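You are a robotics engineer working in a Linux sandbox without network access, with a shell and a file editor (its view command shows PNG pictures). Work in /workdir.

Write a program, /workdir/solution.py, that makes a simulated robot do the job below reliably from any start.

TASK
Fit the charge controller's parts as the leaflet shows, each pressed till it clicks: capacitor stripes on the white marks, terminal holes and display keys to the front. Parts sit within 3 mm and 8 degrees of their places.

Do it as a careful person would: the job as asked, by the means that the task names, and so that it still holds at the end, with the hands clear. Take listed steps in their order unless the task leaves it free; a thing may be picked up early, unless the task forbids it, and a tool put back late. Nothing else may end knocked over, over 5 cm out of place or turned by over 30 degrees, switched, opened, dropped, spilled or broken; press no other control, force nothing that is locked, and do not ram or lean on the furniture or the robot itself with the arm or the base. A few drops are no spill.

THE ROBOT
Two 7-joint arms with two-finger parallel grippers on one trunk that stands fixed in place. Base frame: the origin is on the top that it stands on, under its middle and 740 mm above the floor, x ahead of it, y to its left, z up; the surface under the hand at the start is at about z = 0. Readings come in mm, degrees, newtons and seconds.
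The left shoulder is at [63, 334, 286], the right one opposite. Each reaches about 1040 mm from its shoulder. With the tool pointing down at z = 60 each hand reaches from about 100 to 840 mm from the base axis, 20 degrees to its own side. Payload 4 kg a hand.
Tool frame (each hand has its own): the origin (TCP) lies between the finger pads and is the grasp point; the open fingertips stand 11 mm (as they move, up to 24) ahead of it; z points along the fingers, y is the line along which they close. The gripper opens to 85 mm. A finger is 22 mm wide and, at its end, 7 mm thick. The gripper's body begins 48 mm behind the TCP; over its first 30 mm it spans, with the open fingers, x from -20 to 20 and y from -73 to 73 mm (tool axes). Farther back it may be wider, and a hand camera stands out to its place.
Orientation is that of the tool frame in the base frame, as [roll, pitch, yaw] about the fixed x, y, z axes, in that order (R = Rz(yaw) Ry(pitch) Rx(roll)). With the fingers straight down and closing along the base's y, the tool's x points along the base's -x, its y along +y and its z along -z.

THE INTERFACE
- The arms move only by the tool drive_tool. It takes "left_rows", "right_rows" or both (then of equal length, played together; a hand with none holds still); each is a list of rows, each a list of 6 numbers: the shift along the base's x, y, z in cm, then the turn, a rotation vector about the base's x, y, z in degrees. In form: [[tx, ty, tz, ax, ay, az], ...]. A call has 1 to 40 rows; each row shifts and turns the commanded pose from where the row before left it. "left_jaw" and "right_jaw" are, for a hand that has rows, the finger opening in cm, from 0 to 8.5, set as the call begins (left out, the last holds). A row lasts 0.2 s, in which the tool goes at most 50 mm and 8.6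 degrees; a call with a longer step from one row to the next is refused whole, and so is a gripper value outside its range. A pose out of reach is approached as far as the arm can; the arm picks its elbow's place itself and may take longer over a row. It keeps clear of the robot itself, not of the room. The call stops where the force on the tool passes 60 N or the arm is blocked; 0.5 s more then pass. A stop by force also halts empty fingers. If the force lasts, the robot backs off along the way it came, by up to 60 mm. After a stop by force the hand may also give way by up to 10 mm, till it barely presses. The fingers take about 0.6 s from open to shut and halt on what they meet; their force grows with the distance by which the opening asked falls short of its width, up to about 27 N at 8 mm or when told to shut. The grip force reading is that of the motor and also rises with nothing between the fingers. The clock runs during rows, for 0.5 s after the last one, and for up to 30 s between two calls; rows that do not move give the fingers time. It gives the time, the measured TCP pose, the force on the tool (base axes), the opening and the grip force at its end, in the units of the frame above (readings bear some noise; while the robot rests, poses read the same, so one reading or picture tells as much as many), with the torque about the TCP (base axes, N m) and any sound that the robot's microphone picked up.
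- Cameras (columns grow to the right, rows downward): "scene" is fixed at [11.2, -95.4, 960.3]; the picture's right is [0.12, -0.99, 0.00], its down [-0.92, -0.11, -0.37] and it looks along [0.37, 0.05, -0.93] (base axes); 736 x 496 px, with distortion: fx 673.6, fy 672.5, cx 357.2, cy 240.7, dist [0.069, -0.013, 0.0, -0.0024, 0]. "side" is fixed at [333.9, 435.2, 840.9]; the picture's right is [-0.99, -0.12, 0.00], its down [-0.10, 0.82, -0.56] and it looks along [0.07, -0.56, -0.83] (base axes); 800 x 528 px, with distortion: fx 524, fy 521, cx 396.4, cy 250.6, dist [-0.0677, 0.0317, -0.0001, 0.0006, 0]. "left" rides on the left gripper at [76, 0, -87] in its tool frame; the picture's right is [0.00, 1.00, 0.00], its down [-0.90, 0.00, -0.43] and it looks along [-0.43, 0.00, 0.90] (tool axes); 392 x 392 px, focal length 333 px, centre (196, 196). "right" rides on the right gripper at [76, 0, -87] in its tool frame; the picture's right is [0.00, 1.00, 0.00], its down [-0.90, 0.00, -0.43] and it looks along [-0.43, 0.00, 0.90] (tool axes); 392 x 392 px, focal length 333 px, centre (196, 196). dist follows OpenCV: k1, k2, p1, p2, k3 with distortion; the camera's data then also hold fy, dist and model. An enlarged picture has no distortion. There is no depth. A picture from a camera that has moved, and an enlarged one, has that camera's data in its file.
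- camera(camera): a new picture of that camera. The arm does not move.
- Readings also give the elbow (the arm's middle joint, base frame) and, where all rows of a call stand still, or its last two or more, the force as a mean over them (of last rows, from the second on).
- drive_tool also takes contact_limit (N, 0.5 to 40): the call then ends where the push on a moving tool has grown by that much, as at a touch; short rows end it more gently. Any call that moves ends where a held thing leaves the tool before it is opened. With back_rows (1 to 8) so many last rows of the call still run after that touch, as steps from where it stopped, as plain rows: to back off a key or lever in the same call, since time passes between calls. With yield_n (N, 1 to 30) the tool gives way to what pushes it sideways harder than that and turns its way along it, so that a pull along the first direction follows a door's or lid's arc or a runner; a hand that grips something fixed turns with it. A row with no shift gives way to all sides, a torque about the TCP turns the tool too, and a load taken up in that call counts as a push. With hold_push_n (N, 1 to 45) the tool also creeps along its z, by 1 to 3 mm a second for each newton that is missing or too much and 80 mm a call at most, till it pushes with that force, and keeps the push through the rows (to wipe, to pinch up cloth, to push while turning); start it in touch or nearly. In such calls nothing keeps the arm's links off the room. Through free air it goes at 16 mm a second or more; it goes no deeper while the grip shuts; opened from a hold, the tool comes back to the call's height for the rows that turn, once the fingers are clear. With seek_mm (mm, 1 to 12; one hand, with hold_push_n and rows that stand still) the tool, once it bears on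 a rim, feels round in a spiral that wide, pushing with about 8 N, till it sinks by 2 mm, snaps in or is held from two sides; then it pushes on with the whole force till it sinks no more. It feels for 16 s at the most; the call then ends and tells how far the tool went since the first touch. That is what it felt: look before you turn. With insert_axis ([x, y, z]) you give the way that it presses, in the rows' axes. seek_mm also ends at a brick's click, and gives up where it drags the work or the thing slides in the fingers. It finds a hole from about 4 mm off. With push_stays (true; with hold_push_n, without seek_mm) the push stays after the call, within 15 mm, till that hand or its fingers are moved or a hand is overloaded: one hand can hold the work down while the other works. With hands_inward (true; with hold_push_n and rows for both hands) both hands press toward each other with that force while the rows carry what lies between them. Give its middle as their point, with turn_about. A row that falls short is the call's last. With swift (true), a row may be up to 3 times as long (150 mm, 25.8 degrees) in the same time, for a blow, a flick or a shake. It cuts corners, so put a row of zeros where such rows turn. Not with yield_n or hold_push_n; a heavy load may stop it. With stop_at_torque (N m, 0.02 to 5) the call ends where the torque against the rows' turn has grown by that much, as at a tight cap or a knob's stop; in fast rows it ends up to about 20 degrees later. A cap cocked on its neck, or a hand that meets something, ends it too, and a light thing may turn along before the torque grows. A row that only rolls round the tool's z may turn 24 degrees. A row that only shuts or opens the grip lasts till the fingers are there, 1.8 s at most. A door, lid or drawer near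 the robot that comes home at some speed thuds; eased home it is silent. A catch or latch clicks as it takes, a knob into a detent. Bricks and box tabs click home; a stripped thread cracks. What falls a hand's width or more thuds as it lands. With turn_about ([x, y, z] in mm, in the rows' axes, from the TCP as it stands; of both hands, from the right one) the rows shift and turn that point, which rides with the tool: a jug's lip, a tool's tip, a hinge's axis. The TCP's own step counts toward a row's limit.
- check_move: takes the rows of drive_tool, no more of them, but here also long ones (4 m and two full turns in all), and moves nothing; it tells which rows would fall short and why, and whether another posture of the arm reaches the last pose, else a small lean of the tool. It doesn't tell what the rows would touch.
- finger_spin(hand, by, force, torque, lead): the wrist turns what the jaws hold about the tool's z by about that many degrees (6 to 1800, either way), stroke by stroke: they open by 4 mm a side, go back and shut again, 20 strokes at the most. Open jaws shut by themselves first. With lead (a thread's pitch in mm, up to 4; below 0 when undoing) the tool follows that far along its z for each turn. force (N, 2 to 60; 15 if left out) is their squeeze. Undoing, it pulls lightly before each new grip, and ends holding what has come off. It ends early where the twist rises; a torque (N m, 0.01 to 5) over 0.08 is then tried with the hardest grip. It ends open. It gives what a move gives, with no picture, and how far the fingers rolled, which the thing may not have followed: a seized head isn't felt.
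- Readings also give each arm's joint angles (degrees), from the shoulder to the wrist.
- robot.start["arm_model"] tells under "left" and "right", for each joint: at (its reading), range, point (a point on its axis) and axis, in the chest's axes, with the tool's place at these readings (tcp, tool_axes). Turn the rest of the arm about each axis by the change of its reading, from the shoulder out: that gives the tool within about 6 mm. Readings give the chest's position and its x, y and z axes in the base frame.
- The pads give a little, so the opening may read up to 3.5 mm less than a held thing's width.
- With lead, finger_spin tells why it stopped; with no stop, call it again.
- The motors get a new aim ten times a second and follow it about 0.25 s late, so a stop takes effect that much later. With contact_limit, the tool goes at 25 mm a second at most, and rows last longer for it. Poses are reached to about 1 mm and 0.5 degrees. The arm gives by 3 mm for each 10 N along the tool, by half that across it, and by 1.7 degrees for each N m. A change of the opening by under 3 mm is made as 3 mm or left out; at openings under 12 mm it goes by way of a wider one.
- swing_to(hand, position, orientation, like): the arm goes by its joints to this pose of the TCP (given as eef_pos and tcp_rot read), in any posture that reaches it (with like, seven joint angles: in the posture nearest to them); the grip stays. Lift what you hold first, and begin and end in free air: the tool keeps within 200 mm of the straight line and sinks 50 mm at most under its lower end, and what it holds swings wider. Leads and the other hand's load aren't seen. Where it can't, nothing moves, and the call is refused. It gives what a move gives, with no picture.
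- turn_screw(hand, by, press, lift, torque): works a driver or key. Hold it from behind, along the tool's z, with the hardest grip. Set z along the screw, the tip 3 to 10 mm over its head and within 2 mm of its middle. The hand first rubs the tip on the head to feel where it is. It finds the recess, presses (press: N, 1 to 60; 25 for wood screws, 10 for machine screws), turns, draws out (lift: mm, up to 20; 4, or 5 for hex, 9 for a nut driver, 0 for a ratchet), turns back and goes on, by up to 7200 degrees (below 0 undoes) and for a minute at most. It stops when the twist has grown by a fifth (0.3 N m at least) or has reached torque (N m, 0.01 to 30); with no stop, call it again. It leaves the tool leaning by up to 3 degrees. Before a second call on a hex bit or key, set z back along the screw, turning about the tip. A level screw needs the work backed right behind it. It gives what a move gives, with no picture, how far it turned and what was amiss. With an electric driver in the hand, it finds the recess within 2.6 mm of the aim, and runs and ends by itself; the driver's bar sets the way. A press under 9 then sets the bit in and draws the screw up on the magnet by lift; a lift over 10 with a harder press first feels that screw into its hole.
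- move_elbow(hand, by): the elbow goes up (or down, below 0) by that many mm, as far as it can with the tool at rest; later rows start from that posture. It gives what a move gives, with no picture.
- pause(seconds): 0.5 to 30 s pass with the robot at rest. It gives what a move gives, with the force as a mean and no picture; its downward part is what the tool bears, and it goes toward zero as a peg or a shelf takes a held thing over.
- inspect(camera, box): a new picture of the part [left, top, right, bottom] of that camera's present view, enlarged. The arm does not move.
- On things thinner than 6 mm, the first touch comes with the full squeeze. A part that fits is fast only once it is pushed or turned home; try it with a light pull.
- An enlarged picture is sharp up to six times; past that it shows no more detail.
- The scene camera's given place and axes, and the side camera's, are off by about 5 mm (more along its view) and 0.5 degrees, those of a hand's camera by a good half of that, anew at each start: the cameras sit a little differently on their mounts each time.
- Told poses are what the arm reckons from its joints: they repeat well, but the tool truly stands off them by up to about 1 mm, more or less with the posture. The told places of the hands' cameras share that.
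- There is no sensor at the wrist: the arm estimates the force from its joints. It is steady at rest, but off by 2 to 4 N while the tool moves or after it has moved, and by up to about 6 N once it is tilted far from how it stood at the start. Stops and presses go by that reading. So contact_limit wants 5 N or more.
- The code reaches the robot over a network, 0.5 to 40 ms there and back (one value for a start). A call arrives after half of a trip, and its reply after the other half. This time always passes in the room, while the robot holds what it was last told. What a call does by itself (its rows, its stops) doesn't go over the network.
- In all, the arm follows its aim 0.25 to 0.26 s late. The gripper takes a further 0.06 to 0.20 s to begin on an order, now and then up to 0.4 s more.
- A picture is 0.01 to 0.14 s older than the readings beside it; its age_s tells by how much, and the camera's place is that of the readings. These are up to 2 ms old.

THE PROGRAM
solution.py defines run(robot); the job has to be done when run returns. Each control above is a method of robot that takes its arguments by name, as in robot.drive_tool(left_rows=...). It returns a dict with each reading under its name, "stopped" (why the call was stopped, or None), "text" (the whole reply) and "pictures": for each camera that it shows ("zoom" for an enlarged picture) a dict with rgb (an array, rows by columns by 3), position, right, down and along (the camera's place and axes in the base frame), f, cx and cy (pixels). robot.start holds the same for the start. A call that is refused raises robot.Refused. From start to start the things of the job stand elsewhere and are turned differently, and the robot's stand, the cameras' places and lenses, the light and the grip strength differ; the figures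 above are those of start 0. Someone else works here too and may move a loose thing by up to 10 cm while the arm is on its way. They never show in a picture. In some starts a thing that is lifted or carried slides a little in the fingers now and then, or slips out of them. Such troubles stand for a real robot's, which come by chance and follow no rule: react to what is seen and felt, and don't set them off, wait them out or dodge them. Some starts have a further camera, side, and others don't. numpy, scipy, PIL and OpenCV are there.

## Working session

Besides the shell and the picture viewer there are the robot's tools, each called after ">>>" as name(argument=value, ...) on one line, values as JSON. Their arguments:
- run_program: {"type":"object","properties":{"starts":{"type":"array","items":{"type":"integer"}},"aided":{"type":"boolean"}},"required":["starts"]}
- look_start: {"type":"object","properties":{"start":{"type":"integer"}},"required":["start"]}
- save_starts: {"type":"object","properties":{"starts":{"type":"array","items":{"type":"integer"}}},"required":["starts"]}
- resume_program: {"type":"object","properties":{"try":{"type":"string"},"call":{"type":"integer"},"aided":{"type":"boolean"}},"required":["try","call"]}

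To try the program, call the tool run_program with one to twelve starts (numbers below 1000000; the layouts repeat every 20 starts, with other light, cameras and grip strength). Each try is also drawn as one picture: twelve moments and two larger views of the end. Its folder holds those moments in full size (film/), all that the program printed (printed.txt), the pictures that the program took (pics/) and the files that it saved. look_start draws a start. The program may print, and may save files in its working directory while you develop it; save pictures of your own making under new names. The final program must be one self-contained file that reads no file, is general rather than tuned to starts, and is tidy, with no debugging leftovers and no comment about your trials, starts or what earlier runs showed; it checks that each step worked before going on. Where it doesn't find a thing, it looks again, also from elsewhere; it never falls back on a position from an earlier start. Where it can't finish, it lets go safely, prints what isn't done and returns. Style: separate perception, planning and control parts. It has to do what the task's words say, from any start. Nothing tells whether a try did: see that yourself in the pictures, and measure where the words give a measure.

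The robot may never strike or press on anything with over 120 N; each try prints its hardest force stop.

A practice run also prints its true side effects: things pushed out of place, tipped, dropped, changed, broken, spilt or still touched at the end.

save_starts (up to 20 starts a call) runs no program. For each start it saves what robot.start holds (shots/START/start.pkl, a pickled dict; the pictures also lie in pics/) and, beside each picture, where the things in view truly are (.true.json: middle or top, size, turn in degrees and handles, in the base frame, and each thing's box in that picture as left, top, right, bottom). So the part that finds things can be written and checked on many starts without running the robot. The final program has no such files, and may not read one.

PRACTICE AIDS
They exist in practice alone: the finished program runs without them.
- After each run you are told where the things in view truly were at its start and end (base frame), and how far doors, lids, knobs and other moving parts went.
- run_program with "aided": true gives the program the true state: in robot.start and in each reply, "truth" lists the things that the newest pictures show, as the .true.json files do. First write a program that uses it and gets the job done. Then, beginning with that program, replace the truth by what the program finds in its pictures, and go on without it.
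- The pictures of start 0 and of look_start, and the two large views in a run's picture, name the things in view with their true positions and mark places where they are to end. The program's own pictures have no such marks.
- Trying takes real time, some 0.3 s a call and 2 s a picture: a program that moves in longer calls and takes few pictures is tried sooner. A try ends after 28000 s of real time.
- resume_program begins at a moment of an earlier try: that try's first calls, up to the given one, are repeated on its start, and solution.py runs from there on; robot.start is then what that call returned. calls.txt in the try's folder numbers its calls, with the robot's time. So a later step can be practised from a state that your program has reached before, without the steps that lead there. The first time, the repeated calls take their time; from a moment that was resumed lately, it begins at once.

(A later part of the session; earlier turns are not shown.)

>>> run_program(starts=[68,69,70,71,72,73,74,75,76,77], aided=true)

```text
start 68: the program ran to its end; ended at 947 s after 530 calls; force stops 0; side effects: none; picture: runs/020_start68/film.png
truly, at the start (base frame, mm): red fuse middle [260.0, -310.0, 15.0], turned -104.0 degrees; yellow fuse middle [312.0, 169.0, 15.0], turned -84.0 degrees; buzzer middle [272.0, -262.0, 15.0], turned -104.0 degrees; display module middle [302.0, -372.0, 14.0], turned -104.0 degrees; green terminal block middle [317.0, 120.0, 15.0], turned 96.0 degrees; grey terminal block middle [367.0, 175.0, 15.0], turned -84.0 degrees; blue terminal block middle [308.0, 219.0, 15.0], turned -84.0 degrees; menu knob middle [248.0, -359.0, 20.0], turned -104.0 degrees; relay middle [362.0, 224.0, 21.0], turned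 -84.0 degrees; relay middle [372.0, 125.0, 21.0], turned 96.0 degrees; ring choke middle [325.0, -275.0, 24.0], turned -104.0 degrees; heat sink middle [367.0, -336.0, 25.0], turned -104.0 degrees; heat sink middle [355.0, -385.0, 25.0], turned -104.0 degrees; capacitor middle [417.0, 230.0, 25.0], turned -84.0 degrees; capacitor middle [422.0, 180.0, 25.0], turned 96.0 degrees; capacitor middle [379.0, -288.0, 25.0], turned -104.0 degrees
truly, at the end (base frame, mm): red fuse middle [295.0, -65.0, 43.0], turned -90.0 degrees; yellow fuse middle [295.0, -94.0, 43.0], turned -90.0 degrees; buzzer middle [295.0, -118.0, 33.0], turned -90.0 degrees; display module middle [337.0, -123.0, 40.0], turned -90.0 degrees; green terminal block middle [295.0, 21.0, 43.0], turned -90.0 degrees; grey terminal block middle [295.0, -6.0, 43.0], turned -90.0 degrees; blue terminal block middle [295.0, -33.0, 43.0], turned -90.0 degrees; menu knob middle [295.0, -142.0, 48.0], turned -90.0 degrees; relay middle [337.0, 13.0, 39.0], turned -90.0 degrees; relay middle [337.0, -29.0, 39.0], turned -90.0 degrees; ring choke middle [337.0, -71.0, 42.0], turned -90.0 degrees; heat sink middle [377.0, -85.0, 43.0], turned -90.0 degrees; heat sink middle [377.0, -127.0, 43.0], turned 90.0 degrees; capacitor middle [377.0, 19.0, 43.0], turned -90.0 degrees; capacitor middle [377.0, -12.0, 43.0], turned -90.0 degrees; capacitor middle [377.0, -43.0, 43.0], turned -90.0 degrees
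inject grey terminal block [309.  33. 125.]
grey terminal block: it slipped out of the fingers
inject menu knob [ 252. -355.   50.]
menu knob: it slipped out of the fingers
inject heat sink [ 369. -239.  124.]
heat sink: it slipped out of the fingers
All parts are fitted.
clicked 16 rim 9 calls 530

start 69: the program ran to its end; ended at 5788 s after 2423 calls; force stops 0; side effects: none; picture: runs/020_start69/film.png
truly, at the start (base frame, mm): red fuse middle [276.0, -321.0, 15.0], turned -75.0 degrees; yellow fuse middle [328.0, 203.0, 15.0], turned -85.0 degrees; buzzer middle [263.0, -273.0, 15.0], turned -75.0 degrees; display module middle [341.0, -356.0, 14.0], turned -75.0 degrees; green terminal block middle [332.0, 153.0, 15.0], turned 95.0 degrees; grey terminal block middle [383.0, 208.0, 15.0], turned -85.0 degrees; blue terminal block middle [324.0, 253.0, 15.0], turned -85.0 degrees; menu knob middle [288.0, -370.0, 20.0], turned -75.0 degrees; relay middle [378.0, 258.0, 21.0], turned -85.0 degrees; relay middle [387.0, 158.0, 21.0], turned 95.0 degrees; ring choke middle [316.0, -259.0, 24.0], turned -75.0 degrees; heat sink middle [382.0, -294.0, 25.0], turned -75.0 degrees; heat sink middle [395.0, -342.0, 25.0], turned -75.0 degrees; capacitor middle [433.0, 262.0, 25.0], turned -85.0 degrees; capacitor middle [438.0, 212.0, 25.0], turned 95.0 degrees; capacitor middle [370.0, -245.0, 25.0], turned -75.0 degrees
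truly, at the end (base frame, mm): red fuse middle [295.0, -65.0, 43.0], turned -90.0 degrees; yellow fuse middle [295.0, -93.0, 43.0], turned -90.0 degrees; buzzer middle [295.0, -118.0, 33.0], turned -90.0 degrees; display module middle [337.0, -124.0, 40.0], turned -89.0 degrees; green terminal block middle [295.0, 21.0, 43.0], turned -89.0 degrees; grey terminal block middle [295.0, -6.0, 43.0], turned -89.0 degrees; blue terminal block middle [295.0, -33.0, 43.0], turned -90.0 degrees; menu knob middle [295.0, -142.0, 48.0], turned 90.0 degrees; relay middle [337.0, 13.0, 39.0], turned -90.0 degrees; relay middle [337.0, -29.0, 39.0], turned -90.0 degrees; ring choke middle [342.0, -203.0, 6.0], turned -75.0 degrees; heat sink middle [382.0, -294.0, 25.0], turned -75.0 degrees; heat sink middle [395.0, -342.0, 25.0], turned -75.0 degrees; capacitor middle [433.0, 262.0, 25.0], turned -85.0 degrees; capacitor middle [437.0, 212.0, 25.0], turned 95.0 degrees; capacitor middle [370.0, -245.0, 25.0], turned -75.0 degrees
 55.9 -84.6] [  36.65  -23.49  -16.82  141.35   14.68   64.49 -103.73]
2143 ['===== ring choke'] REFUSED [ 16.2 -13.5   0.2 134.5  10.   59.1 -87.6] [  36.65  -23.49  -16.82  141.35   14.68   64.49 -103.73]
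2144 ['===== ring choke'] REFUSED [ 35.8 -19.3   0.5 138.4  15.5  62.7 -98. ] [  36.65  -23.49  -16.82  141.35   14.68   64.49 -103.73]
2145 ['===== ring choke'] REFUSED [ 18.6 -23.2 -17.7 139.7  11.   61.9 -90. ] [  36.65  -23.49  -16.82  141.35   14.68   64.49 -103.73]
2145 ['===== ring choke'] REFUSED [ 18.6 -23.2 -17.7 139.7  11.   61.9 -90. ] [ 29.39 -22.92 -17.65 140.61  12.74  63.35 -99.  ]
2145 ['===== ring choke'] REFUSED [ 18.6 -23.2 -17.7 139.7  11.   61.9 -90. ] [ 27.63 -23.34 -17.26 140.52  12.84  63.19 -96.87]
2146 ['===== ring choke'] REFUSED [ 19.2 -28.2 -15.6 129.9   9.5  75.9 -85.2] [  36.65  -23.49  -16.82  141.35   14.68   64.49 -103.73]
2146 ['===== ring choke'] REFUSED [ 19.2 -28.2 -15.6 129.9   9.5  75.9 -85.2] [ 34.12 -25.25 -14.57 135.72  12.79  71.25 -99.33]
2146 ['===== ring choke'] REFUSED [ 19.2 -28.2 -15.6 129.9   9.5  75.9 -85.2] [ 27.93 -25.84 -16.21 135.62  12.09  70.19 -94.47]
2147 ['===== ring choke'] REFUSED [ 20.1 -30.  -14.1 119.6   9.5  87.8 -82.5] [  36.65  -23.49  -16.82  141.35   14.68   64.49 -103.73]
2148 ['===== ring choke'] REFUSED [ 17.8 -29.8 -19.9 130.5   9.1  76.2 -85.3] [  36.65  -23.49  -16.82  141.35   14.68   64.49 -103.73]
2148 ['===== ring choke'] REFUSED [ 17.8 -29.8 -19.9 130.5   9.1  76.2 -85.3] [ 15.43 -29.14 -25.2  136.09   7.79  69.27 -87.32]
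2148 ['===== ring choke'] REFUSED [ 17.8 -29.8 -19.9 130.5   9.1  76.2 -85.3] [ 27.23 -26.64 -18.36 135.92  11.89  70.34 -94.52]
2149 ['===== ring choke'] REFUSED [ 17.8 -30.9 -16.3 120.1  10.1  86.8 -80.2] [  36.65  -23.49  -16.82  141.35   14.68   64.49 -103.73]
2150 ['===== ring choke'] REFUSED [ 15.6 -30.6 -21.3 130.6   8.9  75.8 -83.5] [  36.65  -23.49  -16.82  141.35   14.68   64.49 -103.73]
2150 ['===== ring choke'] REFUSED [ 15.6 -30.6 -21.3 130.6   8.9  75.8 -83.5] [ 16.32 -29.22 -25.   136.17   8.18  69.27 -87.78]
2150 ['===== ring choke'] REFUSED [ 15.6 -30.6 -21.3 130.6   8.9  75.8 -83.5] [ 26.13 -27.04 -19.06 135.97  11.79  70.14 -93.62]
2151 ['===== ring choke'] REFUSED [ 15.7 -31.6 -17.8 120.2   9.9  86.4 -78.7] [  36.65  -23.49  -16.82  141.35   14.68   64.49 -103.73]
ring choke: no way there
Stopped: there is no way to take it up.
Not fitted: ring choke, heat sink, heat sink, capacitor, capacitor, capacitor.
clicked 10 rim 32 calls 2173

start 70: the program ran to its end; ended at 1073 s after 575 calls; force stops 0; side effects: none; picture: runs/020_start70/film.png
truly, at the start (base frame, mm): red fuse middle [308.0, -316.0, 15.0], turned -101.0 degrees; yellow fuse middle [178.0, 126.0, 15.0], turned -53.0 degrees; buzzer middle [318.0, -267.0, 15.0], turned -101.0 degrees; display module middle [353.0, -376.0, 14.0], turned -101.0 degrees; green terminal block middle [209.0, 87.0, 15.0], turned 127.0 degrees; grey terminal block middle [222.0, 160.0, 15.0], turned -53.0 degrees; blue terminal block middle [148.0, 166.0, 15.0], turned -53.0 degrees; menu knob middle [299.0, -365.0, 20.0], turned -101.0 degrees; relay middle [192.0, 200.0, 21.0], turned -53.0 degrees; relay middle [252.0, 120.0, 21.0], turned 127.0 degrees; ring choke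 middle [372.0, -277.0, 24.0], turned -101.0 degrees; heat sink middle [416.0, -337.0, 25.0], turned -101.0 degrees; heat sink middle [407.0, -386.0, 25.0], turned -101.0 degrees; capacitor middle [235.0, 233.0, 25.0], turned -53.0 degrees; capacitor middle [266.0, 193.0, 25.0], turned 127.0 degrees; capacitor middle [426.0, -287.0, 25.0], turned -101.0 degrees
truly, at the end (base frame, mm): red fuse middle [295.0, -65.0, 43.0], turned -90.0 degrees; yellow fuse middle [295.0, -94.0, 43.0], turned -90.0 degrees; buzzer middle [295.0, -118.0, 33.0], turned -90.0 degrees; display module middle [337.0, -123.0, 40.0], turned -90.0 degrees; green terminal block middle [295.0, 21.0, 43.0], turned -90.0 degrees; grey terminal block middle [295.0, -6.0, 43.0], turned -90.0 degrees; blue terminal block middle [295.0, -33.0, 43.0], turned -90.0 degrees; menu knob middle [295.0, -142.0, 48.0], turned -89.0 degrees; relay middle [337.0, 13.0, 39.0], turned -90.0 degrees; relay middle [337.0, -29.0, 39.0], turned -90.0 degrees; ring choke middle [337.0, -71.0, 42.0], turned -90.0 degrees; heat sink middle [377.0, -85.0, 43.0], turned -90.0 degrees; heat sink middle [377.0, -127.0, 43.0], turned -90.0 degrees; capacitor middle [377.0, 19.0, 43.0], turned -88.0 degrees; capacitor middle [377.0, -12.0, 43.0], turned -90.0 degrees; capacitor middle [377.0, -43.0, 43.0], turned -90.0 degrees
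inject blue terminal block [260.   8. 125.]
blue terminal block: it slipped out of the fingers
inject capacitor [360.  41. 125.]
capacitor: it slipped out of the fingers
All parts are fitted.
clicked 16 rim 19 calls 575

start 71: the program ran to its end; ended at 10545 s after 3363 calls; force stops 0; side effects: none; picture: runs/020_start71/film.png
truly, at the start (base frame, mm): red fuse middle [243.0, -298.0, 15.0], turned -86.0 degrees; yellow fuse middle [279.0, 194.0, 15.0], turned -105.0 degrees; buzzer middle [240.0, -248.0, 15.0], turned -86.0 degrees; display module middle [301.0, -344.0, 14.0], turned -86.0 degrees; green terminal block middle [266.0, 146.0, 15.0], turned 75.0 degrees; grey terminal block middle [332.0, 179.0, 15.0], turned -105.0 degrees; blue terminal block middle [293.0, 242.0, 15.0], turned -105.0 degrees; menu knob middle [246.0, -348.0, 20.0], turned -86.0 degrees; relay middle [346.0, 228.0, 21.0], turned -105.0 degrees; relay middle [319.0, 131.0, 21.0], turned 75.0 degrees; ring choke middle [295.0, -245.0, 24.0], turned -86.0 degrees; heat sink middle [353.0, -291.0, 25.0], turned -86.0 degrees; heat sink middle [356.0, -341.0, 25.0], turned -86.0 degrees; capacitor middle [399.0, 213.0, 25.0], turned -105.0 degrees; capacitor middle [385.0, 165.0, 25.0], turned 75.0 degrees; capacitor middle [350.0, -241.0, 25.0], turned -86.0 degrees
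truly, at the end (base frame, mm): red fuse middle [453.0, -293.0, 3.0], turned 1.0 degrees; yellow fuse middle [279.0, 194.0, 15.0], turned -105.0 degrees; buzzer middle [240.0, -248.0, 15.0], turned -86.0 degrees; display module middle [301.0, -344.0, 14.0], turned -86.0 degrees; green terminal block middle [266.0, 146.0, 15.0], turned 75.0 degrees; grey terminal block middle [332.0, 179.0, 15.0], turned -105.0 degrees; blue terminal block middle [293.0, 242.0, 15.0], turned -105.0 degrees; menu knob middle [246.0, -348.0, 20.0], turned -86.0 degrees; relay middle [346.0, 228.0, 21.0], turned -105.0 degrees; relay middle [319.0, 131.0, 21.0], turned 75.0 degrees; ring choke middle [295.0, -245.0, 24.0], turned -86.0 degrees; heat sink middle [353.0, -291.0, 25.0], turned -86.0 degrees; heat sink middle [356.0, -341.0, 25.0], turned -86.0 degrees; capacitor middle [399.0, 213.0, 25.0], turned -105.0 degrees; capacitor middle [385.0, 165.0, 25.0], turned 75.0 degrees; capacitor middle [350.0, -241.0, 25.0], turned -86.0 degrees
133.4   9.   72.2 -81.4] [ 26.41 -26.97 -19.08 137.36  11.84  68.32 -92.53]
red fuse: no way there
3032 ['===== red fuse'] REFUSED [ 33.5   5.    2.1 129.5  12.3  41.   28.4] [  36.52  -23.44  -16.87  141.32   14.68   64.44 -103.66]
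3033 ['===== red fuse'] REFUSED [ 38.3  -8.8   0.9 136.6  15.2  50.6 -34.1] [  36.52  -23.44  -16.87  141.32   14.68   64.44 -103.66]
3034 ['===== red fuse'] REFUSED [ 47.  -16.3   0.9 139.3  17.7  58.3 -71.3] [  36.52  -23.44  -16.87  141.32   14.68   64.44 -103.66]
3035 ['===== red fuse'] REFUSED [ 21.3 -21.8 -19.8 140.   11.5  59.2 -75.8] [  36.52  -23.44  -16.87  141.32   14.68   64.44 -103.66]
3035 ['===== red fuse'] REFUSED [ 21.3 -21.8 -19.8 140.   11.5  59.2 -75.8] [ 30.34 -22.16 -18.79 140.73  13.03  61.87 -91.63]
3036 ['===== red fuse'] REFUSED [ 26.5 -23.2 -18.8 140.4  12.4  61.9 -87.2] [  36.52  -23.44  -16.87  141.32   14.68   64.44 -103.66]
3036 ['===== red fuse'] REFUSED [ 26.5 -23.2 -18.8 140.4  12.4  61.9 -87.2] [ 34.   -22.7  -17.96 140.94  13.58  63.38 -98.13]
3036 ['===== red fuse'] REFUSED [ 26.5 -23.2 -18.8 140.4  12.4  61.9 -87.2] [ 31.51 -23.32 -17.83 140.86  13.54  63.17 -95.43]
3037 ['===== red fuse'] REFUSED [ 27.  -28.8 -14.7 131.   11.5  75.6 -80.1] [  36.52  -23.44  -16.87  141.32   14.68   64.44 -103.66]
3038 ['===== red fuse'] REFUSED [ 13.2 -29.9 -23.  135.7   8.   68.5 -77.8] [  36.52  -23.44  -16.87  141.32   14.68   64.44 -103.66]
3038 ['===== red fuse'] REFUSED [ 13.2 -29.9 -23.  135.7   8.   68.5 -77.8] [  37.45  -24.65  -15.33  138.63   13.77   68.02 -100.15]
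3038 ['===== red fuse'] REFUSED [ 13.2 -29.9 -23.  135.7   8.   68.5 -77.8] [ 24.86 -26.67 -19.93 138.51  11.34  66.47 -90.73]
3039 ['===== red fuse'] REFUSED [ 13.9 -32.4 -18.6 125.7   8.7  80.4 -72.6] [  36.52  -23.44  -16.87  141.32   14.68   64.44 -103.66]
3040 ['===== red fuse'] REFUSED [ 16.5 -30.6 -21.  133.3   9.1  72.5 -80.9] [  36.52  -23.44  -16.87  141.32   14.68   64.44 -103.66]
3040 ['===== red fuse'] REFUSED [ 16.5 -30.6 -21.  133.3   9.1  72.5 -80.9] [ 15.9  -29.15 -25.22 137.46   8.06  67.36 -85.83]
3040 ['===== red fuse'] REFUSED [ 16.5 -30.6 -21.  133.3   9.1  72.5 -80.9] [ 26.51 -27.02 -18.93 137.31  11.89  68.47 -92.28]
red fuse: no way there
Stopped: it could not be fitted.
Not fitted: red fuse, yellow fuse, buzzer, display module, green terminal block, grey terminal block, blue terminal block, menu knob, relay, relay, ring choke, heat sink, heat sink, capacitor, capacitor, capacitor.
clicked 0 rim 26 calls 3043

start 72: the program ran to its end; ended at 1919 s after 827 calls; force stops 0; side effects: none; picture: runs/020_start72/film.png
truly, at the start (base frame, mm): red fuse middle [344.0, -292.0, 15.0], turned -120.0 degrees; yellow fuse middle [347.0, 190.0, 15.0], turned -75.0 degrees; buzzer middle [369.0, -249.0, 15.0], turned -120.0 degrees; display module middle [367.0, -363.0, 14.0], turned -120.0 degrees; green terminal block middle [361.0, 142.0, 15.0], turned 105.0 degrees; grey terminal block middle [401.0, 205.0, 15.0], turned -75.0 degrees; blue terminal block middle [334.0, 238.0, 15.0], turned -75.0 degrees; menu knob middle [319.0, -335.0, 20.0], turned -120.0 degrees; relay middle [387.0, 253.0, 21.0], turned -75.0 degrees; relay middle [414.0, 156.0, 21.0], turned 105.0 degrees; ring choke middle [416.0, -276.0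, 24.0], turned -120.0 degrees; heat sink middle [439.0, -347.0, 25.0], turned -120.0 degrees; heat sink middle [415.0, -390.0, 25.0], turned -120.0 degrees; capacitor middle [440.0, 267.0, 25.0], turned -75.0 degrees; capacitor middle [454.0, 219.0, 25.0], turned 105.0 degrees; capacitor middle [464.0, -303.0, 25.0], turned -120.0 degrees
truly, at the end (base frame, mm): red fuse middle [295.0, -65.0, 43.0], turned -90.0 degrees; yellow fuse middle [295.0, -94.0, 43.0], turned -90.0 degrees; buzzer middle [295.0, -118.0, 33.0], turned -89.0 degrees; display module middle [337.0, -123.0, 40.0], turned -90.0 degrees; green terminal block middle [295.0, 21.0, 43.0], turned -90.0 degrees; grey terminal block middle [295.0, -6.0, 43.0], turned -90.0 degrees; blue terminal block middle [295.0, -33.0, 43.0], turned -90.0 degrees; menu knob middle [295.0, -142.0, 48.0], turned -90.0 degrees; relay middle [337.0, 13.0, 39.0], turned -90.0 degrees; relay middle [337.0, -29.0, 39.0], turned -90.0 degrees; ring choke middle [337.0, -71.0, 42.0], turned -90.0 degrees; heat sink middle [377.0, -85.0, 43.0], turned -90.0 degrees; heat sink middle [377.0, -127.0, 43.0], turned -90.0 degrees; capacitor middle [377.0, 19.0, 43.0], turned -90.0 degrees; capacitor middle [377.0, -12.0, 43.0], turned -90.0 degrees; capacitor middle [377.0, -43.0, 43.0], turned -90.0 degrees
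inject buzzer [ 295. -119.  124.]
buzzer: it slipped out of the fingers
inject heat sink [ 377. -130.  125.]
heat sink: it slipped out of the fingers
heat sink: it is not in its place
heat sink: the fingers met something
heat sink: the fingers met something
heat sink: the fingers met something
heat sink: the fingers met something
heat sink: the fingers met something
heat sink: the fingers met something
heat sink: the fingers met something
All parts are fitted.
clicked 16 rim 12 calls 827

start 73: the program ran to its end; ended at 427 s after 187 calls; force stops 0; side effects: none; picture: runs/020_start73/film.png
truly, at the start (base frame, mm): red fuse middle [237.0, -277.0, 15.0], turned -129.0 degrees; yellow fuse middle [210.0, 147.0, 15.0], turned -83.0 degrees; buzzer middle [269.0, -238.0, 15.0], turned -129.0 degrees; display module middle [248.0, -350.0, 14.0], turned -129.0 degrees; green terminal block middle [216.0, 98.0, 15.0], turned 97.0 degrees; grey terminal block middle [264.0, 154.0, 15.0], turned -83.0 degrees; blue terminal block middle [203.0, 197.0, 15.0], turned -83.0 degrees; menu knob middle [206.0, -315.0, 20.0], turned -129.0 degrees; relay middle [258.0, 204.0, 21.0], turned -83.0 degrees; relay middle [270.0, 105.0, 21.0], turned 97.0 degrees; ring choke middle [312.0, -273.0, 24.0], turned -129.0 degrees; heat sink middle [322.0, -346.0, 25.0], turned -129.0 degrees; heat sink middle [291.0, -385.0, 25.0], turned -129.0 degrees; capacitor middle [312.0, 211.0, 25.0], turned -83.0 degrees; capacitor middle [319.0, 161.0, 25.0], turned 97.0 degrees; capacitor middle [354.0, -307.0, 25.0], turned -129.0 degrees
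truly, at the end (base frame, mm): red fuse middle [295.0, -65.0, 43.0], turned -90.0 degrees; yellow fuse middle [295.0, -94.0, 43.0], turned -90.0 degrees; buzzer middle [295.0, -118.0, 33.0], turned -90.0 degrees; display module middle [353.0, -120.0, 38.0], turned -90.0 degrees; green terminal block middle [216.0, 98.0, 15.0], turned 97.0 degrees; grey terminal block middle [264.0, 154.0, 15.0], turned -83.0 degrees; blue terminal block middle [203.0, 197.0, 15.0], turned -83.0 degrees; menu knob middle [206.0, -315.0, 20.0], turned -129.0 degrees; relay middle [258.0, 204.0, 21.0], turned -83.0 degrees; relay middle [270.0, 105.0, 21.0], turned 97.0 degrees; ring choke middle [311.0, -273.0, 24.0], turned -129.0 degrees; heat sink middle [322.0, -346.0, 25.0], turned -129.0 degrees; heat sink middle [291.0, -385.0, 25.0], turned -129.0 degrees; capacitor middle [312.0, 211.0, 25.0], turned -83.0 degrees; capacitor middle [319.0, 161.0, 25.0], turned 97.0 degrees; capacitor middle [354.0, -307.0, 25.0], turned -129.0 degrees
inject display module [ 263. -361.   41.]
display module: it slipped out of the fingers
154 ['===== display module'] REFUSED [  46.4   35.2   89.2  137.7  -39.5   60.7 -147.4] [ 15.79  23.3   -0.   116.84  -5.42  59.36 -31.19]
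display module: it slipped out of the fingers
Stopped: there is no way to take it up.
Not fitted: display module, green terminal block, grey terminal block, blue terminal block, menu knob, relay, relay, ring choke, heat sink, heat sink, capacitor, capacitor, capacitor.
clicked 3 rim 8 calls 186

start 74: the program ran to its end; ended at 213 s after 74 calls; force stops 0; side effects: none; picture: runs/020_start74/film.png
truly, at the start (base frame, mm): red fuse middle [244.0, -304.0, 15.0], turned -88.0 degrees; yellow fuse middle [246.0, 168.0, 15.0], turned -54.0 degrees; buzzer middle [242.0, -254.0, 15.0], turned -88.0 degrees; display module middle [301.0, -352.0, 14.0], turned -88.0 degrees; green terminal block middle [275.0, 128.0, 15.0], turned 126.0 degrees; grey terminal block middle [290.0, 201.0, 15.0], turned -54.0 degrees; blue terminal block middle [216.0, 209.0, 15.0], turned -54.0 degrees; menu knob middle [246.0, -354.0, 20.0], turned -88.0 degrees; relay middle [261.0, 241.0, 21.0], turned -54.0 degrees; relay middle [320.0, 160.0, 21.0], turned 126.0 degrees; ring choke middle [297.0, -252.0, 24.0], turned -88.0 degrees; heat sink middle [354.0, -300.0, 25.0], turned -88.0 degrees; heat sink middle [356.0, -350.0, 25.0], turned -88.0 degrees; capacitor middle [306.0, 274.0, 25.0], turned -54.0 degrees; capacitor middle [335.0, 233.0, 25.0], turned 126.0 degrees; capacitor middle [352.0, -250.0, 25.0], turned -88.0 degrees
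truly, at the end (base frame, mm): red fuse middle [237.0, -71.0, 3.0], turned 154.0 degrees; yellow fuse middle [246.0, 168.0, 15.0], turned -54.0 degrees; buzzer middle [242.0, -254.0, 15.0], turned -88.0 degrees; display module middle [301.0, -352.0, 14.0], turned -88.0 degrees; green terminal block middle [275.0, 128.0, 15.0], turned 126.0 degrees; grey terminal block middle [290.0, 201.0, 15.0], turned -54.0 degrees; blue terminal block middle [216.0, 209.0, 15.0], turned -54.0 degrees; menu knob middle [246.0, -354.0, 20.0], turned -88.0 degrees; relay middle [261.0, 241.0, 21.0], turned -54.0 degrees; relay middle [320.0, 160.0, 21.0], turned 126.0 degrees; ring choke middle [297.0, -252.0, 24.0], turned -88.0 degrees; heat sink middle [354.0, -300.0, 25.0], turned -88.0 degrees; heat sink middle [356.0, -350.0, 25.0], turned -88.0 degrees; capacitor middle [306.0, 274.0, 25.0], turned -54.0 degrees; capacitor middle [335.0, 233.0, 25.0], turned 126.0 degrees; capacitor middle [352.0, -250.0, 25.0], turned -88.0 degrees
inject red fuse [288. -91. 124.]
red fuse: it slipped out of the fingers
Stopped: there is no way to take it up.
Not fitted: red fuse, yellow fuse, buzzer, display module, green terminal block, grey terminal block, blue terminal block, menu knob, relay, relay, ring choke, heat sink, heat sink, capacitor, capacitor, capacitor.
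clicked 0 rim 0 calls 74

start 75: the program ran to its end; ended at 1216 s after 702 calls; force stops 0; side effects: none; picture: runs/020_start75/film.png
truly, at the start (base frame, mm): red fuse middle [203.0, -312.0, 15.0], turned -90.0 degrees; yellow fuse middle [203.0, 149.0, 15.0], turned -59.0 degrees; buzzer middle [202.0, -262.0, 15.0], turned -90.0 degrees; display module middle [258.0, -362.0, 14.0], turned -90.0 degrees; green terminal block middle [229.0, 106.0, 15.0], turned 121.0 degrees; grey terminal block middle [250.0, 177.0, 15.0], turned -59.0 degrees; blue terminal block middle [177.0, 191.0, 15.0], turned -59.0 degrees; menu knob middle [203.0, -362.0, 20.0], turned -90.0 degrees; relay middle [224.0, 220.0, 21.0], turned -59.0 degrees; relay middle [276.0, 134.0, 21.0], turned 121.0 degrees; ring choke middle [257.0, -262.0, 24.0], turned -90.0 degrees; heat sink middle [313.0, -311.0, 25.0], turned -90.0 degrees; heat sink middle [313.0, -361.0, 25.0], turned -90.0 degrees; capacitor middle [272.0, 248.0, 25.0], turned -59.0 degrees; capacitor middle [297.0, 205.0, 25.0], turned 121.0 degrees; capacitor middle [312.0, -261.0, 25.0], turned -90.0 degrees
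truly, at the end (base frame, mm): red fuse middle [295.0, -65.0, 43.0], turned -90.0 degrees; yellow fuse middle [295.0, -93.0, 43.0], turned 90.0 degrees; buzzer middle [295.0, -118.0, 33.0], turned -91.0 degrees; display module middle [337.0, -123.0, 40.0], turned -90.0 degrees; green terminal block middle [295.0, 20.0, 43.0], turned -90.0 degrees; grey terminal block middle [153.0, -117.0, 10.0], turned -122.0 degrees; blue terminal block middle [177.0, 191.0, 15.0], turned -59.0 degrees; menu knob middle [203.0, -362.0, 20.0], turned -90.0 degrees; relay middle [224.0, 220.0, 21.0], turned -59.0 degrees; relay middle [276.0, 134.0, 21.0], turned 121.0 degrees; ring choke middle [257.0, -262.0, 24.0], turned -90.0 degrees; heat sink middle [313.0, -311.0, 25.0], turned -90.0 degrees; heat sink middle [313.0, -361.0, 25.0], turned -90.0 degrees; capacitor middle [271.0, 248.0, 25.0], turned -59.0 degrees; capacitor middle [297.0, 205.0, 25.0], turned 121.0 degrees; capacitor middle [312.0, -261.0, 25.0], turned -90.0 degrees
inject yellow fuse [226.  84. 125.]
yellow fuse: it slipped out of the fingers
inject green terminal block [228. 106.  47.]
green terminal block: it slipped out of the fingers
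inject grey terminal block [277.  59. 125.]
grey terminal block: it slipped out of the fingers
grey terminal block: no way there
grey terminal block: no way there
grey terminal block: no way there
grey terminal block: no way there
grey terminal block: no way there
grey terminal block: no way there
grey terminal block: no way there
grey terminal block: no way there
grey terminal block: no way there
grey terminal block: no way there
grey terminal block: no way there
grey terminal block: no way there
grey terminal block: no way there
grey terminal block: no way there
grey terminal block: no way there
grey terminal block: no way there
grey terminal block: no way there
grey terminal block: no way there
grey terminal block: no way there
grey terminal block: no way there
grey terminal block: no way there
grey terminal block: no way there
grey terminal block: no way there
grey terminal block: no way there
Stopped: it could not be fitted.
Not fitted: grey terminal block, blue terminal block, menu knob, relay, relay, ring choke, heat sink, heat sink, capacitor, capacitor, capacitor.
clicked 5 rim 27 calls 702

start 76: the program ran to its end; ended at 5143 s after 2197 calls; force stops 0; side effects: none; picture: runs/020_start76/film.png
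truly, at the start (base frame, mm): red fuse middle [289.0, -286.0, 15.0], turned -93.0 degrees; yellow fuse middle [235.0, 206.0, 15.0], turned -91.0 degrees; buzzer middle [292.0, -236.0, 15.0], turned -93.0 degrees; display module middle [341.0, -339.0, 14.0], turned -93.0 degrees; green terminal block middle [234.0, 156.0, 15.0], turned 89.0 degrees; grey terminal block middle [290.0, 205.0, 15.0], turned -91.0 degrees; blue terminal block middle [236.0, 256.0, 15.0], turned -91.0 degrees; menu knob middle [286.0, -335.0, 20.0], turned -93.0 degrees; relay middle [291.0, 255.0, 21.0], turned -91.0 degrees; relay middle [289.0, 155.0, 21.0], turned 89.0 degrees; ring choke middle [347.0, -239.0, 24.0], turned -93.0 degrees; heat sink middle [399.0, -292.0, 25.0], turned -93.0 degrees; heat sink middle [396.0, -342.0, 25.0], turned -93.0 degrees; capacitor middle [346.0, 254.0, 25.0], turned -91.0 degrees; capacitor middle [345.0, 204.0, 25.0], turned 89.0 degrees; capacitor middle [402.0, -242.0, 25.0], turned -93.0 degrees
truly, at the end (base frame, mm): red fuse middle [153.0, -146.0, 3.0], turned -137.0 degrees; yellow fuse middle [235.0, 206.0, 15.0], turned -91.0 degrees; buzzer middle [292.0, -235.0, 15.0], turned -94.0 degrees; display module middle [341.0, -339.0, 14.0], turned -93.0 degrees; green terminal block middle [234.0, 156.0, 15.0], turned 89.0 degrees; grey terminal block middle [290.0, 205.0, 15.0], turned -91.0 degrees; blue terminal block middle [236.0, 256.0, 15.0], turned -91.0 degrees; menu knob middle [286.0, -335.0, 20.0], turned -93.0 degrees; relay middle [291.0, 255.0, 21.0], turned -91.0 degrees; relay middle [289.0, 155.0, 21.0], turned 89.0 degrees; ring choke middle [347.0, -239.0, 24.0], turned -93.0 degrees; heat sink middle [399.0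, -292.0, 25.0], turned -93.0 degrees; heat sink middle [396.0, -342.0, 25.0], turned -93.0 degrees; capacitor middle [346.0, 254.0, 25.0], turned -91.0 degrees; capacitor middle [345.0, 204.0, 25.0], turned 89.0 degrees; capacitor middle [402.0, -242.0, 25.0], turned -93.0 degrees
e'] REFUSED [ 15.7 -13.5   1.5 134.3   9.3  59.  -85.6] [  36.56  -23.48  -16.83  141.34   14.69   64.46 -103.66]
1776 ['===== red fuse'] REFUSED [ 35.1 -19.2   1.1 138.2  15.2  62.7 -96.8] [  36.56  -23.48  -16.83  141.34   14.69   64.46 -103.66]
1777 ['===== red fuse'] REFUSED [ 17.6 -23.2 -17.3 139.5  10.8  61.9 -89. ] [  36.56  -23.48  -16.83  141.34   14.69   64.46 -103.66]
1777 ['===== red fuse'] REFUSED [ 17.6 -23.2 -17.3 139.5  10.8  61.9 -89. ] [ 28.54 -22.96 -17.6  140.49  12.6   63.3  -98.26]
1777 ['===== red fuse'] REFUSED [ 17.6 -23.2 -17.3 139.5  10.8  61.9 -89. ] [ 27.08 -23.34 -17.07 140.42  12.74  63.18 -96.33]
1778 ['===== red fuse'] REFUSED [ 18.2 -28.2 -15.2 129.8   9.3  75.9 -84.3] [  36.56  -23.48  -16.83  141.34   14.69   64.46 -103.66]
1778 ['===== red fuse'] REFUSED [ 18.2 -28.2 -15.2 129.8   9.3  75.9 -84.3] [ 33.27 -25.29 -14.52 135.65  12.64  71.2  -98.66]
1778 ['===== red fuse'] REFUSED [ 18.2 -28.2 -15.2 129.8   9.3  75.9 -84.3] [ 27.38 -25.84 -16.02 135.57  11.99  70.18 -93.98]
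1779 ['===== red fuse'] REFUSED [ 19.1 -29.9 -14.1 119.4   9.2  87.8 -82. ] [  36.56  -23.48  -16.83  141.34   14.69   64.46 -103.66]
1780 ['===== red fuse'] REFUSED [ 16.8 -29.9 -19.2 130.1   8.9  76.4 -83.9] [  36.56  -23.48  -16.83  141.34   14.69   64.46 -103.66]
1780 ['===== red fuse'] REFUSED [ 16.8 -29.9 -19.2 130.1   8.9  76.4 -83.9] [ 14.58 -29.24 -24.95 135.87   7.61  69.37 -86.34]
1780 ['===== red fuse'] REFUSED [ 16.8 -29.9 -19.2 130.1   8.9  76.4 -83.9] [ 26.68 -26.69 -18.02 135.72  11.79  70.43 -93.78]
1781 ['===== red fuse'] REFUSED [ 16.8 -30.8 -15.9 119.9   9.8  86.8 -79.1] [  36.56  -23.48  -16.83  141.34   14.69   64.46 -103.66]
1782 ['===== red fuse'] REFUSED [ 15.6 -30.5 -20.4 130.5   9.2  75.8 -82.9] [  36.56  -23.48  -16.83  141.34   14.69   64.46 -103.66]
1782 ['===== red fuse'] REFUSED [ 15.6 -30.5 -20.4 130.5   9.2  75.8 -82.9] [ 15.6  -29.3  -24.81 136.1    8.16  69.2  -86.92]
1782 ['===== red fuse'] REFUSED [ 15.6 -30.5 -20.4 130.5   9.2  75.8 -82.9] [ 26.08 -26.99 -18.62 135.92  11.94  70.13 -93.28]
1783 ['===== red fuse'] REFUSED [ 15.8 -31.5 -17.5 120.1   9.9  86.5 -78.3] [  36.56  -23.48  -16.83  141.34   14.69   64.46 -103.66]
red fuse: no way there
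Stopped: it could not be fitted.
Not fitted: red fuse, yellow fuse, buzzer, display module, green terminal block, grey terminal block, blue terminal block, menu knob, relay, relay, ring choke, heat sink, heat sink, capacitor, capacitor, capacitor.
clicked 0 rim 0 calls 1786

start 77: the program ran to its end; ended at 1685 s after 876 calls; force stops 0; side effects: none; picture: runs/020_start77/film.png
truly, at the start (base frame, mm): red fuse middle [214.0, -332.0, 15.0], turned -63.0 degrees; yellow fuse middle [363.0, 172.0, 15.0], turned -89.0 degrees; buzzer middle [191.0, -288.0, 15.0], turned -63.0 degrees; display module middle [285.0, -352.0, 14.0], turned -63.0 degrees; green terminal block middle [365.0, 122.0, 15.0], turned 91.0 degrees; grey terminal block middle [418.0, 173.0, 15.0], turned -89.0 degrees; blue terminal block middle [362.0, 222.0, 15.0], turned -89.0 degrees; menu knob middle [237.0, -377.0, 20.0], turned -63.0 degrees; relay middle [417.0, 223.0, 21.0], turned -89.0 degrees; relay middle [420.0, 123.0, 21.0], turned 91.0 degrees; ring choke middle [239.0, -263.0, 24.0], turned -63.0 degrees; heat sink middle [311.0, -282.0, 25.0], turned -63.0 degrees; heat sink middle [334.0, -326.0, 25.0], turned -63.0 degrees; capacitor middle [472.0, 225.0, 25.0], turned -89.0 degrees; capacitor middle [473.0, 175.0, 25.0], turned 91.0 degrees; capacitor middle [288.0, -237.0, 25.0], turned -63.0 degrees
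truly, at the end (base frame, mm): red fuse middle [295.0, -65.0, 43.0], turned 90.0 degrees; yellow fuse middle [295.0, -94.0, 44.0], turned 90.0 degrees; buzzer middle [295.0, -118.0, 33.0], turned -90.0 degrees; display module middle [337.0, -123.0, 40.0], turned -90.0 degrees; green terminal block middle [295.0, 21.0, 43.0], turned -90.0 degrees; grey terminal block middle [295.0, -6.0, 43.0], turned -90.0 degrees; blue terminal block middle [295.0, -33.0, 43.0], turned -90.0 degrees; menu knob middle [295.0, -142.0, 48.0], turned 90.0 degrees; relay middle [337.0, 13.0, 39.0], turned -90.0 degrees; relay middle [337.0, -29.0, 39.0], turned -90.0 degrees; ring choke middle [337.0, -71.0, 42.0], turned 90.0 degrees; heat sink middle [377.0, -85.0, 43.0], turned -90.0 degrees; heat sink middle [377.0, -127.0, 43.0], turned 90.0 degrees; capacitor middle [377.0, 19.0, 43.0], turned -90.0 degrees; capacitor middle [377.0, -12.0, 43.0], turned -90.0 degrees; capacitor middle [377.0, -43.0, 43.0], turned -90.0 degrees
inject yellow fuse [302. -69. 125.]
yellow fuse: it slipped out of the fingers
yellow fuse: it has turned in the fingers
yellow fuse: it slipped out of the fingers
yellow fuse: the fingers did not get hold of it
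yellow fuse: it does not stand in its seat
inject relay [420. 125.  46.]
relay: it slipped out of the fingers
inject heat sink [ 334. -325.   82.]
heat sink: it slipped out of the fingers
inject capacitor [473. 225.  77.]
capacitor: it slipped out of the fingers
All parts are fitted.
clicked 16 rim 31 calls 876
```

```bash
cd /workdir && for r in 76 71; do echo "## $r"; grep -v "^   #\|^REFUSED\|^CUR\|^held\|^close\|^fixture" runs/020_start$r/log.txt | cut -c1-130 | head -42; done
```

```text
## 76
cal left [-2.06  1.66 -2.72 -0.04  0.25  0.05] [335.97 -57.3   29.89] -89.96 0.94
cal right [ 1.18 -0.26  4.66  0.23 -0.14 -0.2 ] [337.29 -57.09  28.9 ] -89.90 0.94
===== red fuse
plan board right 10.00 9.96 5.00 17.00 [295.3  -63.97  38.9 ]
above [-1.04 -0.61 -0.07 -0.    0.    0.03] 0.94
at [ 0.67  0.06 -1.06 -0.   -0.    0.03] 0.92
INJECT red fuse [ 291.34 -171.11  124.95]
TROUBLE it slipped out of the fingers
sighting [ 253.11 -200.72    9.26]
loose [ 248.15 -199.74    1.18] 92.01 -104.70 0.88 0.96 0.90 0.55 0.02
sighting [ 286.2  -174.17   12.9 ]
loose [ 280.75 -171.71    5.19] 151.79 176.12 0.20 0.50 -0.03 0.16 0.74
sighting [ 387.56 -174.25   13.32]
loose [ 397.06 -166.21    4.54] 98.13 92.17 0.10 0.72 -0.02 0.05 0.42
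sighting [ 252.52 -198.67    9.95]
sighting [ 282.79 -157.72   12.92]
loose [ 273.86 -147.02   13.47] 52.59 -90.90 0.22 0.35 0.10 0.02 0.59
sighting [ 323.8  -155.71   12.76]
loose [ 309.36 -157.57   46.71] 83.25 -8.91 0.20 0.77 0.15 0.07 0.59
sighting [ 252.15 -197.75    9.97]
sighting [302.38 -65.43  39.59]
loose [302.91 -69.86  38.76] 93.38 111.54 0.40 0.86 0.12 0.30 0.35
sighting [ 251.97 -197.89    8.55]
sighting [302.81 -63.35  39.6 ]
sighting [ 252.97 -203.28    9.69]
sighting [ 286.68 -160.91   37.12]
sighting [ 252.27 -202.43    8.66]
sighting [ 287.89 -175.98   11.47]
sighting [ 248.62 -198.04   11.71]
sighting [284.49 -64.4   39.14]
loose [294.37 -65.78  44.81] 162.94 91.83 0.19 0.86 0.13 0.06 0.63
sighting [ 247.98 -196.15   11.35]
sighting [284.49 -62.01  40.59]
TROUBLE no way there
sighting [ 252.14 -200.59    9.65]
loose [ 248.39 -199.77    1.35] 92.22 -104.83 0.83 0.96 0.90 0.55 0.02
sighting [ 282.33 -174.15   13.05]
loose [ 278.31 -166.99    5.13] 113.28 91.22 0.24 0.66 -0.08 0.15 0.76
sighting [ 386.54 -174.25   13.49]
loose [ 397.18 -167.09    4.2 ] 82.30 -85.61 0.16 0.64 -0.06 0.09 0.48
sighting [ 253.03 -198.66    9.74]
sighting [ 285.9  -172.18   13.41]
## 71
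cal left [-3.36 -1.61 -4.14 -0.42  0.17  0.  ] [335.97 -57.83  30.01] -89.85 0.92
cal right [ 0.34 -2.52  4.31  0.54 -0.07  0.06] [337.5  -57.11  27.65] -90.05 0.94
===== red fuse
plan board right 30.00 30.01 5.00 17.01 [295.5  -63.87  37.65]
above [-2.5  -0.57 -0.21  0.    0.   -0.04] 0.98
at [-0.16 -0.12  0.07 -0.    0.    0.37] 0.89
hand [-0.   0.  -0.2 -0.  -0.  -0. ] 0.77
touch [-0.5  -0.13  8.37 -0.01  0.06  0.19]
rim 8.40
rim 8.19
hand [ 0.    0.01  0.05 -0.    0.   -0.  ] 0.79
touch [-0.23  0.11  8.31  0.16 -0.14  0.18]
rim 8.25
rim 8.16
hand [ 0.    0.02  0.02 -0.    0.   -0.01] 0.79
touch [ 0.72 -0.15  8.09 -0.19 -0.03  0.17]
rim 8.02
rim 8.13
hand [ 0.    0.02  0.01 -0.    0.   -0.01] 0.67
touch [-1.56 -0.19  7.9  -0.29  0.07 -0.37]
rim 7.51
rim 6.71
hand [ 0.    0.02  0.03 -0.    0.   -0.  ] 0.70
touch [-1.02  1.19  7.7   0.23 -0.22  0.42]
rim 7.72
rim 7.63
hand [ 0.    0.01  0.01 -0.    0.   -0.  ] 0.69
touch [-0.55 -0.76  8.17  0.22  0.08  0.12]
rim 8.20
rim 8.02
hand [ 0.    0.01  0.03 -0.    0.   -0.  ] 0.70
touch [-0.03 -0.09  7.98 -0.21 -0.11 -0.34]
rim 8.00
rim 7.92
rim 6.50
hand [ 0.   -0.    0.63 -0.    0.    0.  ] 0.76
touch [ 0.87 -0.5   7.48 -0.21 -0.12  0.15]
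rim 7.49
rim 7.50
hand [ 0.    0.    0.   -0.01 -0.    0.  ] 0.78
touch [-1.99 -0.47  6.71  0.03  0.09 -0.28]
rim 6.64
```

```bash
cd /workdir && export OMP_NUM_THREADS=1 OPENBLAS_NUM_THREADS=1; sed -n 1,75p runs/020_start71/log.txt | sed -e 's/like.*//' | cut -c1-150 | tail -n +14
```

```text
   #13 inspect left aim-cam [-0.32  0.16 -0.03 -0.06  0.11  0.03] bias [-1.    0.67 -0.52]
cal left [-3.36 -1.61 -4.14 -0.42  0.17  0.  ] [335.97 -57.83  30.01] -89.85 0.92
   #14 52.2 l [335.1, 39.5, 211.5] [-179.3, 2.8, 22.3] F[-0.3, -1.7, 0.8] op 85.2/0.1 E235.8 SWING to [335.1  39.6 211.7] 
   #15 57.8 l [334.4, 177.4, 243.3] [179.9, -20.0, -44.7] F[-1.9, -0.6, -1.1] op 85.2/0.0 E357.1 SWING to [334.4 177.9 243.2] 
   #16 camera left aim-cam [-0.08 -0.18 -0.12  0.02 -0.04 -0.02] bias [-1.04  0.75 -0.49]
fixture left tray [ -5.46 -10.71   0.02  -0.     0.01  -0.24] 0.81
   #17 61.9 l [300.9, 319.7, 220.2] [179.8, -0.2, -89.9] F[-1.1, -1.3, -1.5] op 85.2/0.2 E338.1 SWING to [301.  319.3 220.5] 
   #18 64.7 r [317.9, -187.2, 201.9] [173.9, -11.5, -88.5] F[1.3, -1.8, 0.9] op 85.2/0.1 E-276.0 SWING to [ 318.  -187.9  201.9] 
   #19 66.6 r [336.0, -28.7, 180.8] [179.7, -25.1, -89.8] F[1.4, 0.4, 1.9] op 85.2/0.0 E-122.9 SWING to [336.3 -29.1 180.7] 
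   #20 inspect right aim-cam [-0.49  0.58 -0.19 -0.02 -0.04  0.03] bias [-0.36  1.36 -1.68]
   #21 69.5 r [336.3, -82.3, 132.3] [-179.9, 5.1, -90.1] F[0.4, 1.2, -0.1] op 85.2/0.0 E-241.9 SWING to [336.2 -82.2 132.7] 
   #22 inspect right aim-cam [-0.6   0.24 -0.16 -0.05  0.01 -0.04] bias [-0.21  1.23 -1.67]
   #23 73.5 r [340.0, -58.7, 164.2] [-179.9, -10.1, 0.0] F[0.6, 0.2, 0.4] op 85.2/0.0 E-238.0 SWING to [340.3 -58.9 164.2] 
   #24 inspect right aim-cam [-0.39 -0.21 -0.23  0.02  0.09  0.04] bias [-0.15  1.08 -1.72]
   #25 79.4 r [336.2, -44.8, 134.6] [179.8, -0.1, 90.0] F[1.0, 0.5, 1.0] op 85.2/0.0 E-209.9 SWING to [336.  -44.6 134.4] 
   #26 inspect right aim-cam [-0.25 -0.13 -0.01 -0.07  0.05 -0.01] bias [-0.05  1.03 -1.76]
   #27 82.9 r [336.2, -88.8, 180.8] [180.0, -25.1, 89.9] F[0.7, -0.6, 0.4] op 85.2/0.0 E-303.1 SWING to [336.  -89.  180.8] 
   #28 inspect right aim-cam [-0.62 -0.05  0.15 -0.02  0.1   0.02] bias [-0.01  1.09 -1.76]
cal right [ 0.34 -2.52  4.31  0.54 -0.07  0.06] [337.5  -57.11  27.65] -90.05 0.94
   #29 91.8 r [296.1, -299.4, 244.1] [179.9, -20.1, 0.1] F[0.4, 1.1, 0.6] op 85.2/0.1 E-370.0 SWING to [ 296.6 -299.2  244.4] 
   #30 camera right aim-cam [-0.47  0.01  0.1   0.02  0.01  0.01] bias [-0.    1.22 -1.67]
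fixture right tray [-5.04 -6.39 -0.17  0.03  0.01  0.5 ] 0.86
===== red fuse
plan board right 30.00 30.01 5.00 17.01 [295.5  -63.87  37.65]
   #31 96.2 r [241.6, -254.1, 126.6] [179.8, 30.2, 93.5] F[0.7, 0.9, 2.4] op 85.2/0.0 E-213.9 SWING to [ 241.7 -254.4  126.6] 
   #32 97.9 r [241.8, -254.3, 126.6] [179.8, 30.1, 93.4] F[0.7, 1.0, 2.4] op 16.8/0.1 E-213.9 {'right_jaw': 1.7007792989869472}  
   #33 inspect right aim-cam [ 0.03  0.04 -0.07 -0.02  0.11  0.01] bias [ 0.1   1.22 -1.6 ]
above [-2.5  -0.57 -0.21  0.    0.   -0.04] 0.98
   #34 101.4 r [242.7, -289.0, 77.4] [179.8, 30.1, 93.4] F[2.2, 1.0, 1.4] op 16.8/0.2 E-178.1 {'contact_limit': 15}  
   #35 103.7 r [243.4, -289.2, 42.0] [179.8, 30.1, 93.4] F[0.3, 1.8, 1.6] op 16.8/0.1 E-133.0 {'contact_limit': 8}  
   #36 inspect right aim-cam [ 0.13  0.23 -0.07 -0.03  0.13  0.02] bias [ 0.09  1.21 -1.61]
at [-0.16 -0.12  0.07 -0.    0.    0.37] 0.89
   #37 105.3 r [243.3, -289.2, 42.1] [179.8, 30.1, 93.4] F[0.2, 2.0, 1.8] op 5.3/24.5 E-133.0 {'right_jaw': 0.0}  
   #38 106.5 r [243.2, -289.1, 52.2] [179.8, 30.1, 93.4] F[1.0, 1.9, 0.5] op 5.3/24.6 E-145.9   
   #39 107.6 r [243.4, -290.1, 126.8] [179.8, 30.1, 93.4] F[0.8, 1.5, 0.6] op 5.3/24.3 E-231.2   
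   #40 110.2 r [295.0, -58.7, 126.6] [180.0, 30.2, 89.7] F[1.8, 0.0, 1.0] op 5.3/24.7 E-102.0 SWING to [295.5 -59.1 126.6] 
   #41 111.5 r [295.3, -59.3, 84.1] [180.0, 30.2, 89.7] F[1.5, 0.5, 2.7] op 5.3/24.4 E-81.0   
   #42 camera right aim-cam [-0.3   0.15 -0.01  0.03  0.05  0.01] bias [ 0.04  1.17 -1.61]
close board [ 0.19 -0.28  0.08  0.01 -0.02  0.05] 0.96
CUR
   #43 inspect right aim-cam [ 0.05 -0.    0.09  0.    0.    0.  ] bias [ 0.    1.23 -1.65]
held 0.77 0.77 0.80 0.80 [ 2.67  0.01 -1.43 -0.05 -2.3  -0.  ]
hand [-0.   0.  -0.2 -0.  -0.  -0. ] 0.77
   #44 113.1 r [294.9, -59.4, 76.9] [-180.0, 30.2, 90.2] F[0.8, 0.9, 2.8] op 5.3/25.2 E-78.0   
   #45 114.3 r [295.1, -59.0, 76.7] [-180.0, 30.2, 90.2] F[0.8, 1.3, 2.2] op 5.3/24.5 E-77.0 {'contact_limit': 6} stopped in row 3 (right hand): the f
touch [-0.5  -0.13  8.37 -0.01  0.06  0.19]
   #46 115.6 r [295.2, -58.8, 76.7] [180.0, 30.5, 90.1] F[-0.2, 0.7, 11.6] op 5.3/24.1 E-76.1 {'hold_push_n': 10}  
rim 8.40
   #47 116.9 r [295.2, -58.6, 76.5] [179.9, 30.4, 90.1] F[0.4, 1.5, 13.8] op 5.3/24.8 E-76.1 {'hold_push_n': 15}  
rim 8.19
   #48 118.2 r [295.3, -60.3, 78.8] [-179.7, 30.1, 89.8] F[0.9, 1.2, 1.2] op 5.3/24.9 E-79.8   
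   #49 camera right aim-cam [ 0.09 -0.04 -0.12 -0.    0.12  0.04] bias [-0.03  1.28 -1.66]
close board [ 0.19  0.18 -0.1   0.   -0.01  0.01] 0.96
CUR
   #50 inspect right aim-cam [-0. -0. -0.  0. -0. -0.] bias [-0.01  1.24 -1.67]
held 0.79 0.79 0.73 0.90 [ 2.58  0.03 -1.82 -0.01  2.17  0.  ]
hand [ 0.    0.01  0.05 -0.    0.   -0.  ] 0.79
   #51 119.6 r [295.3, -59.5, 76.9] [179.8, 30.4, 90.1] F[0.1, 1.7, 1.9] op 5.3/23.8 E-77.1   
   #52 120.8 r [295.4, -59.3, 76.5] [179.8, 30.4, 90.1] F[0.5, 2.4, 1.9] op 5.3/25.0 E-77.0 {'contact_limit': 6} stopped in row 3 (right hand): the fo
touch [-0.23  0.11  8.31  0.16 -0.14  0.18]
   #53 122.1 r [295.4, -59.2, 76.4] [179.8, 30.7, 90.1] F[-0.3, 1.8, 11.4] op 5.3/25.0 E-75.0 {'hold_push_n': 10}  
rim 8.25
```

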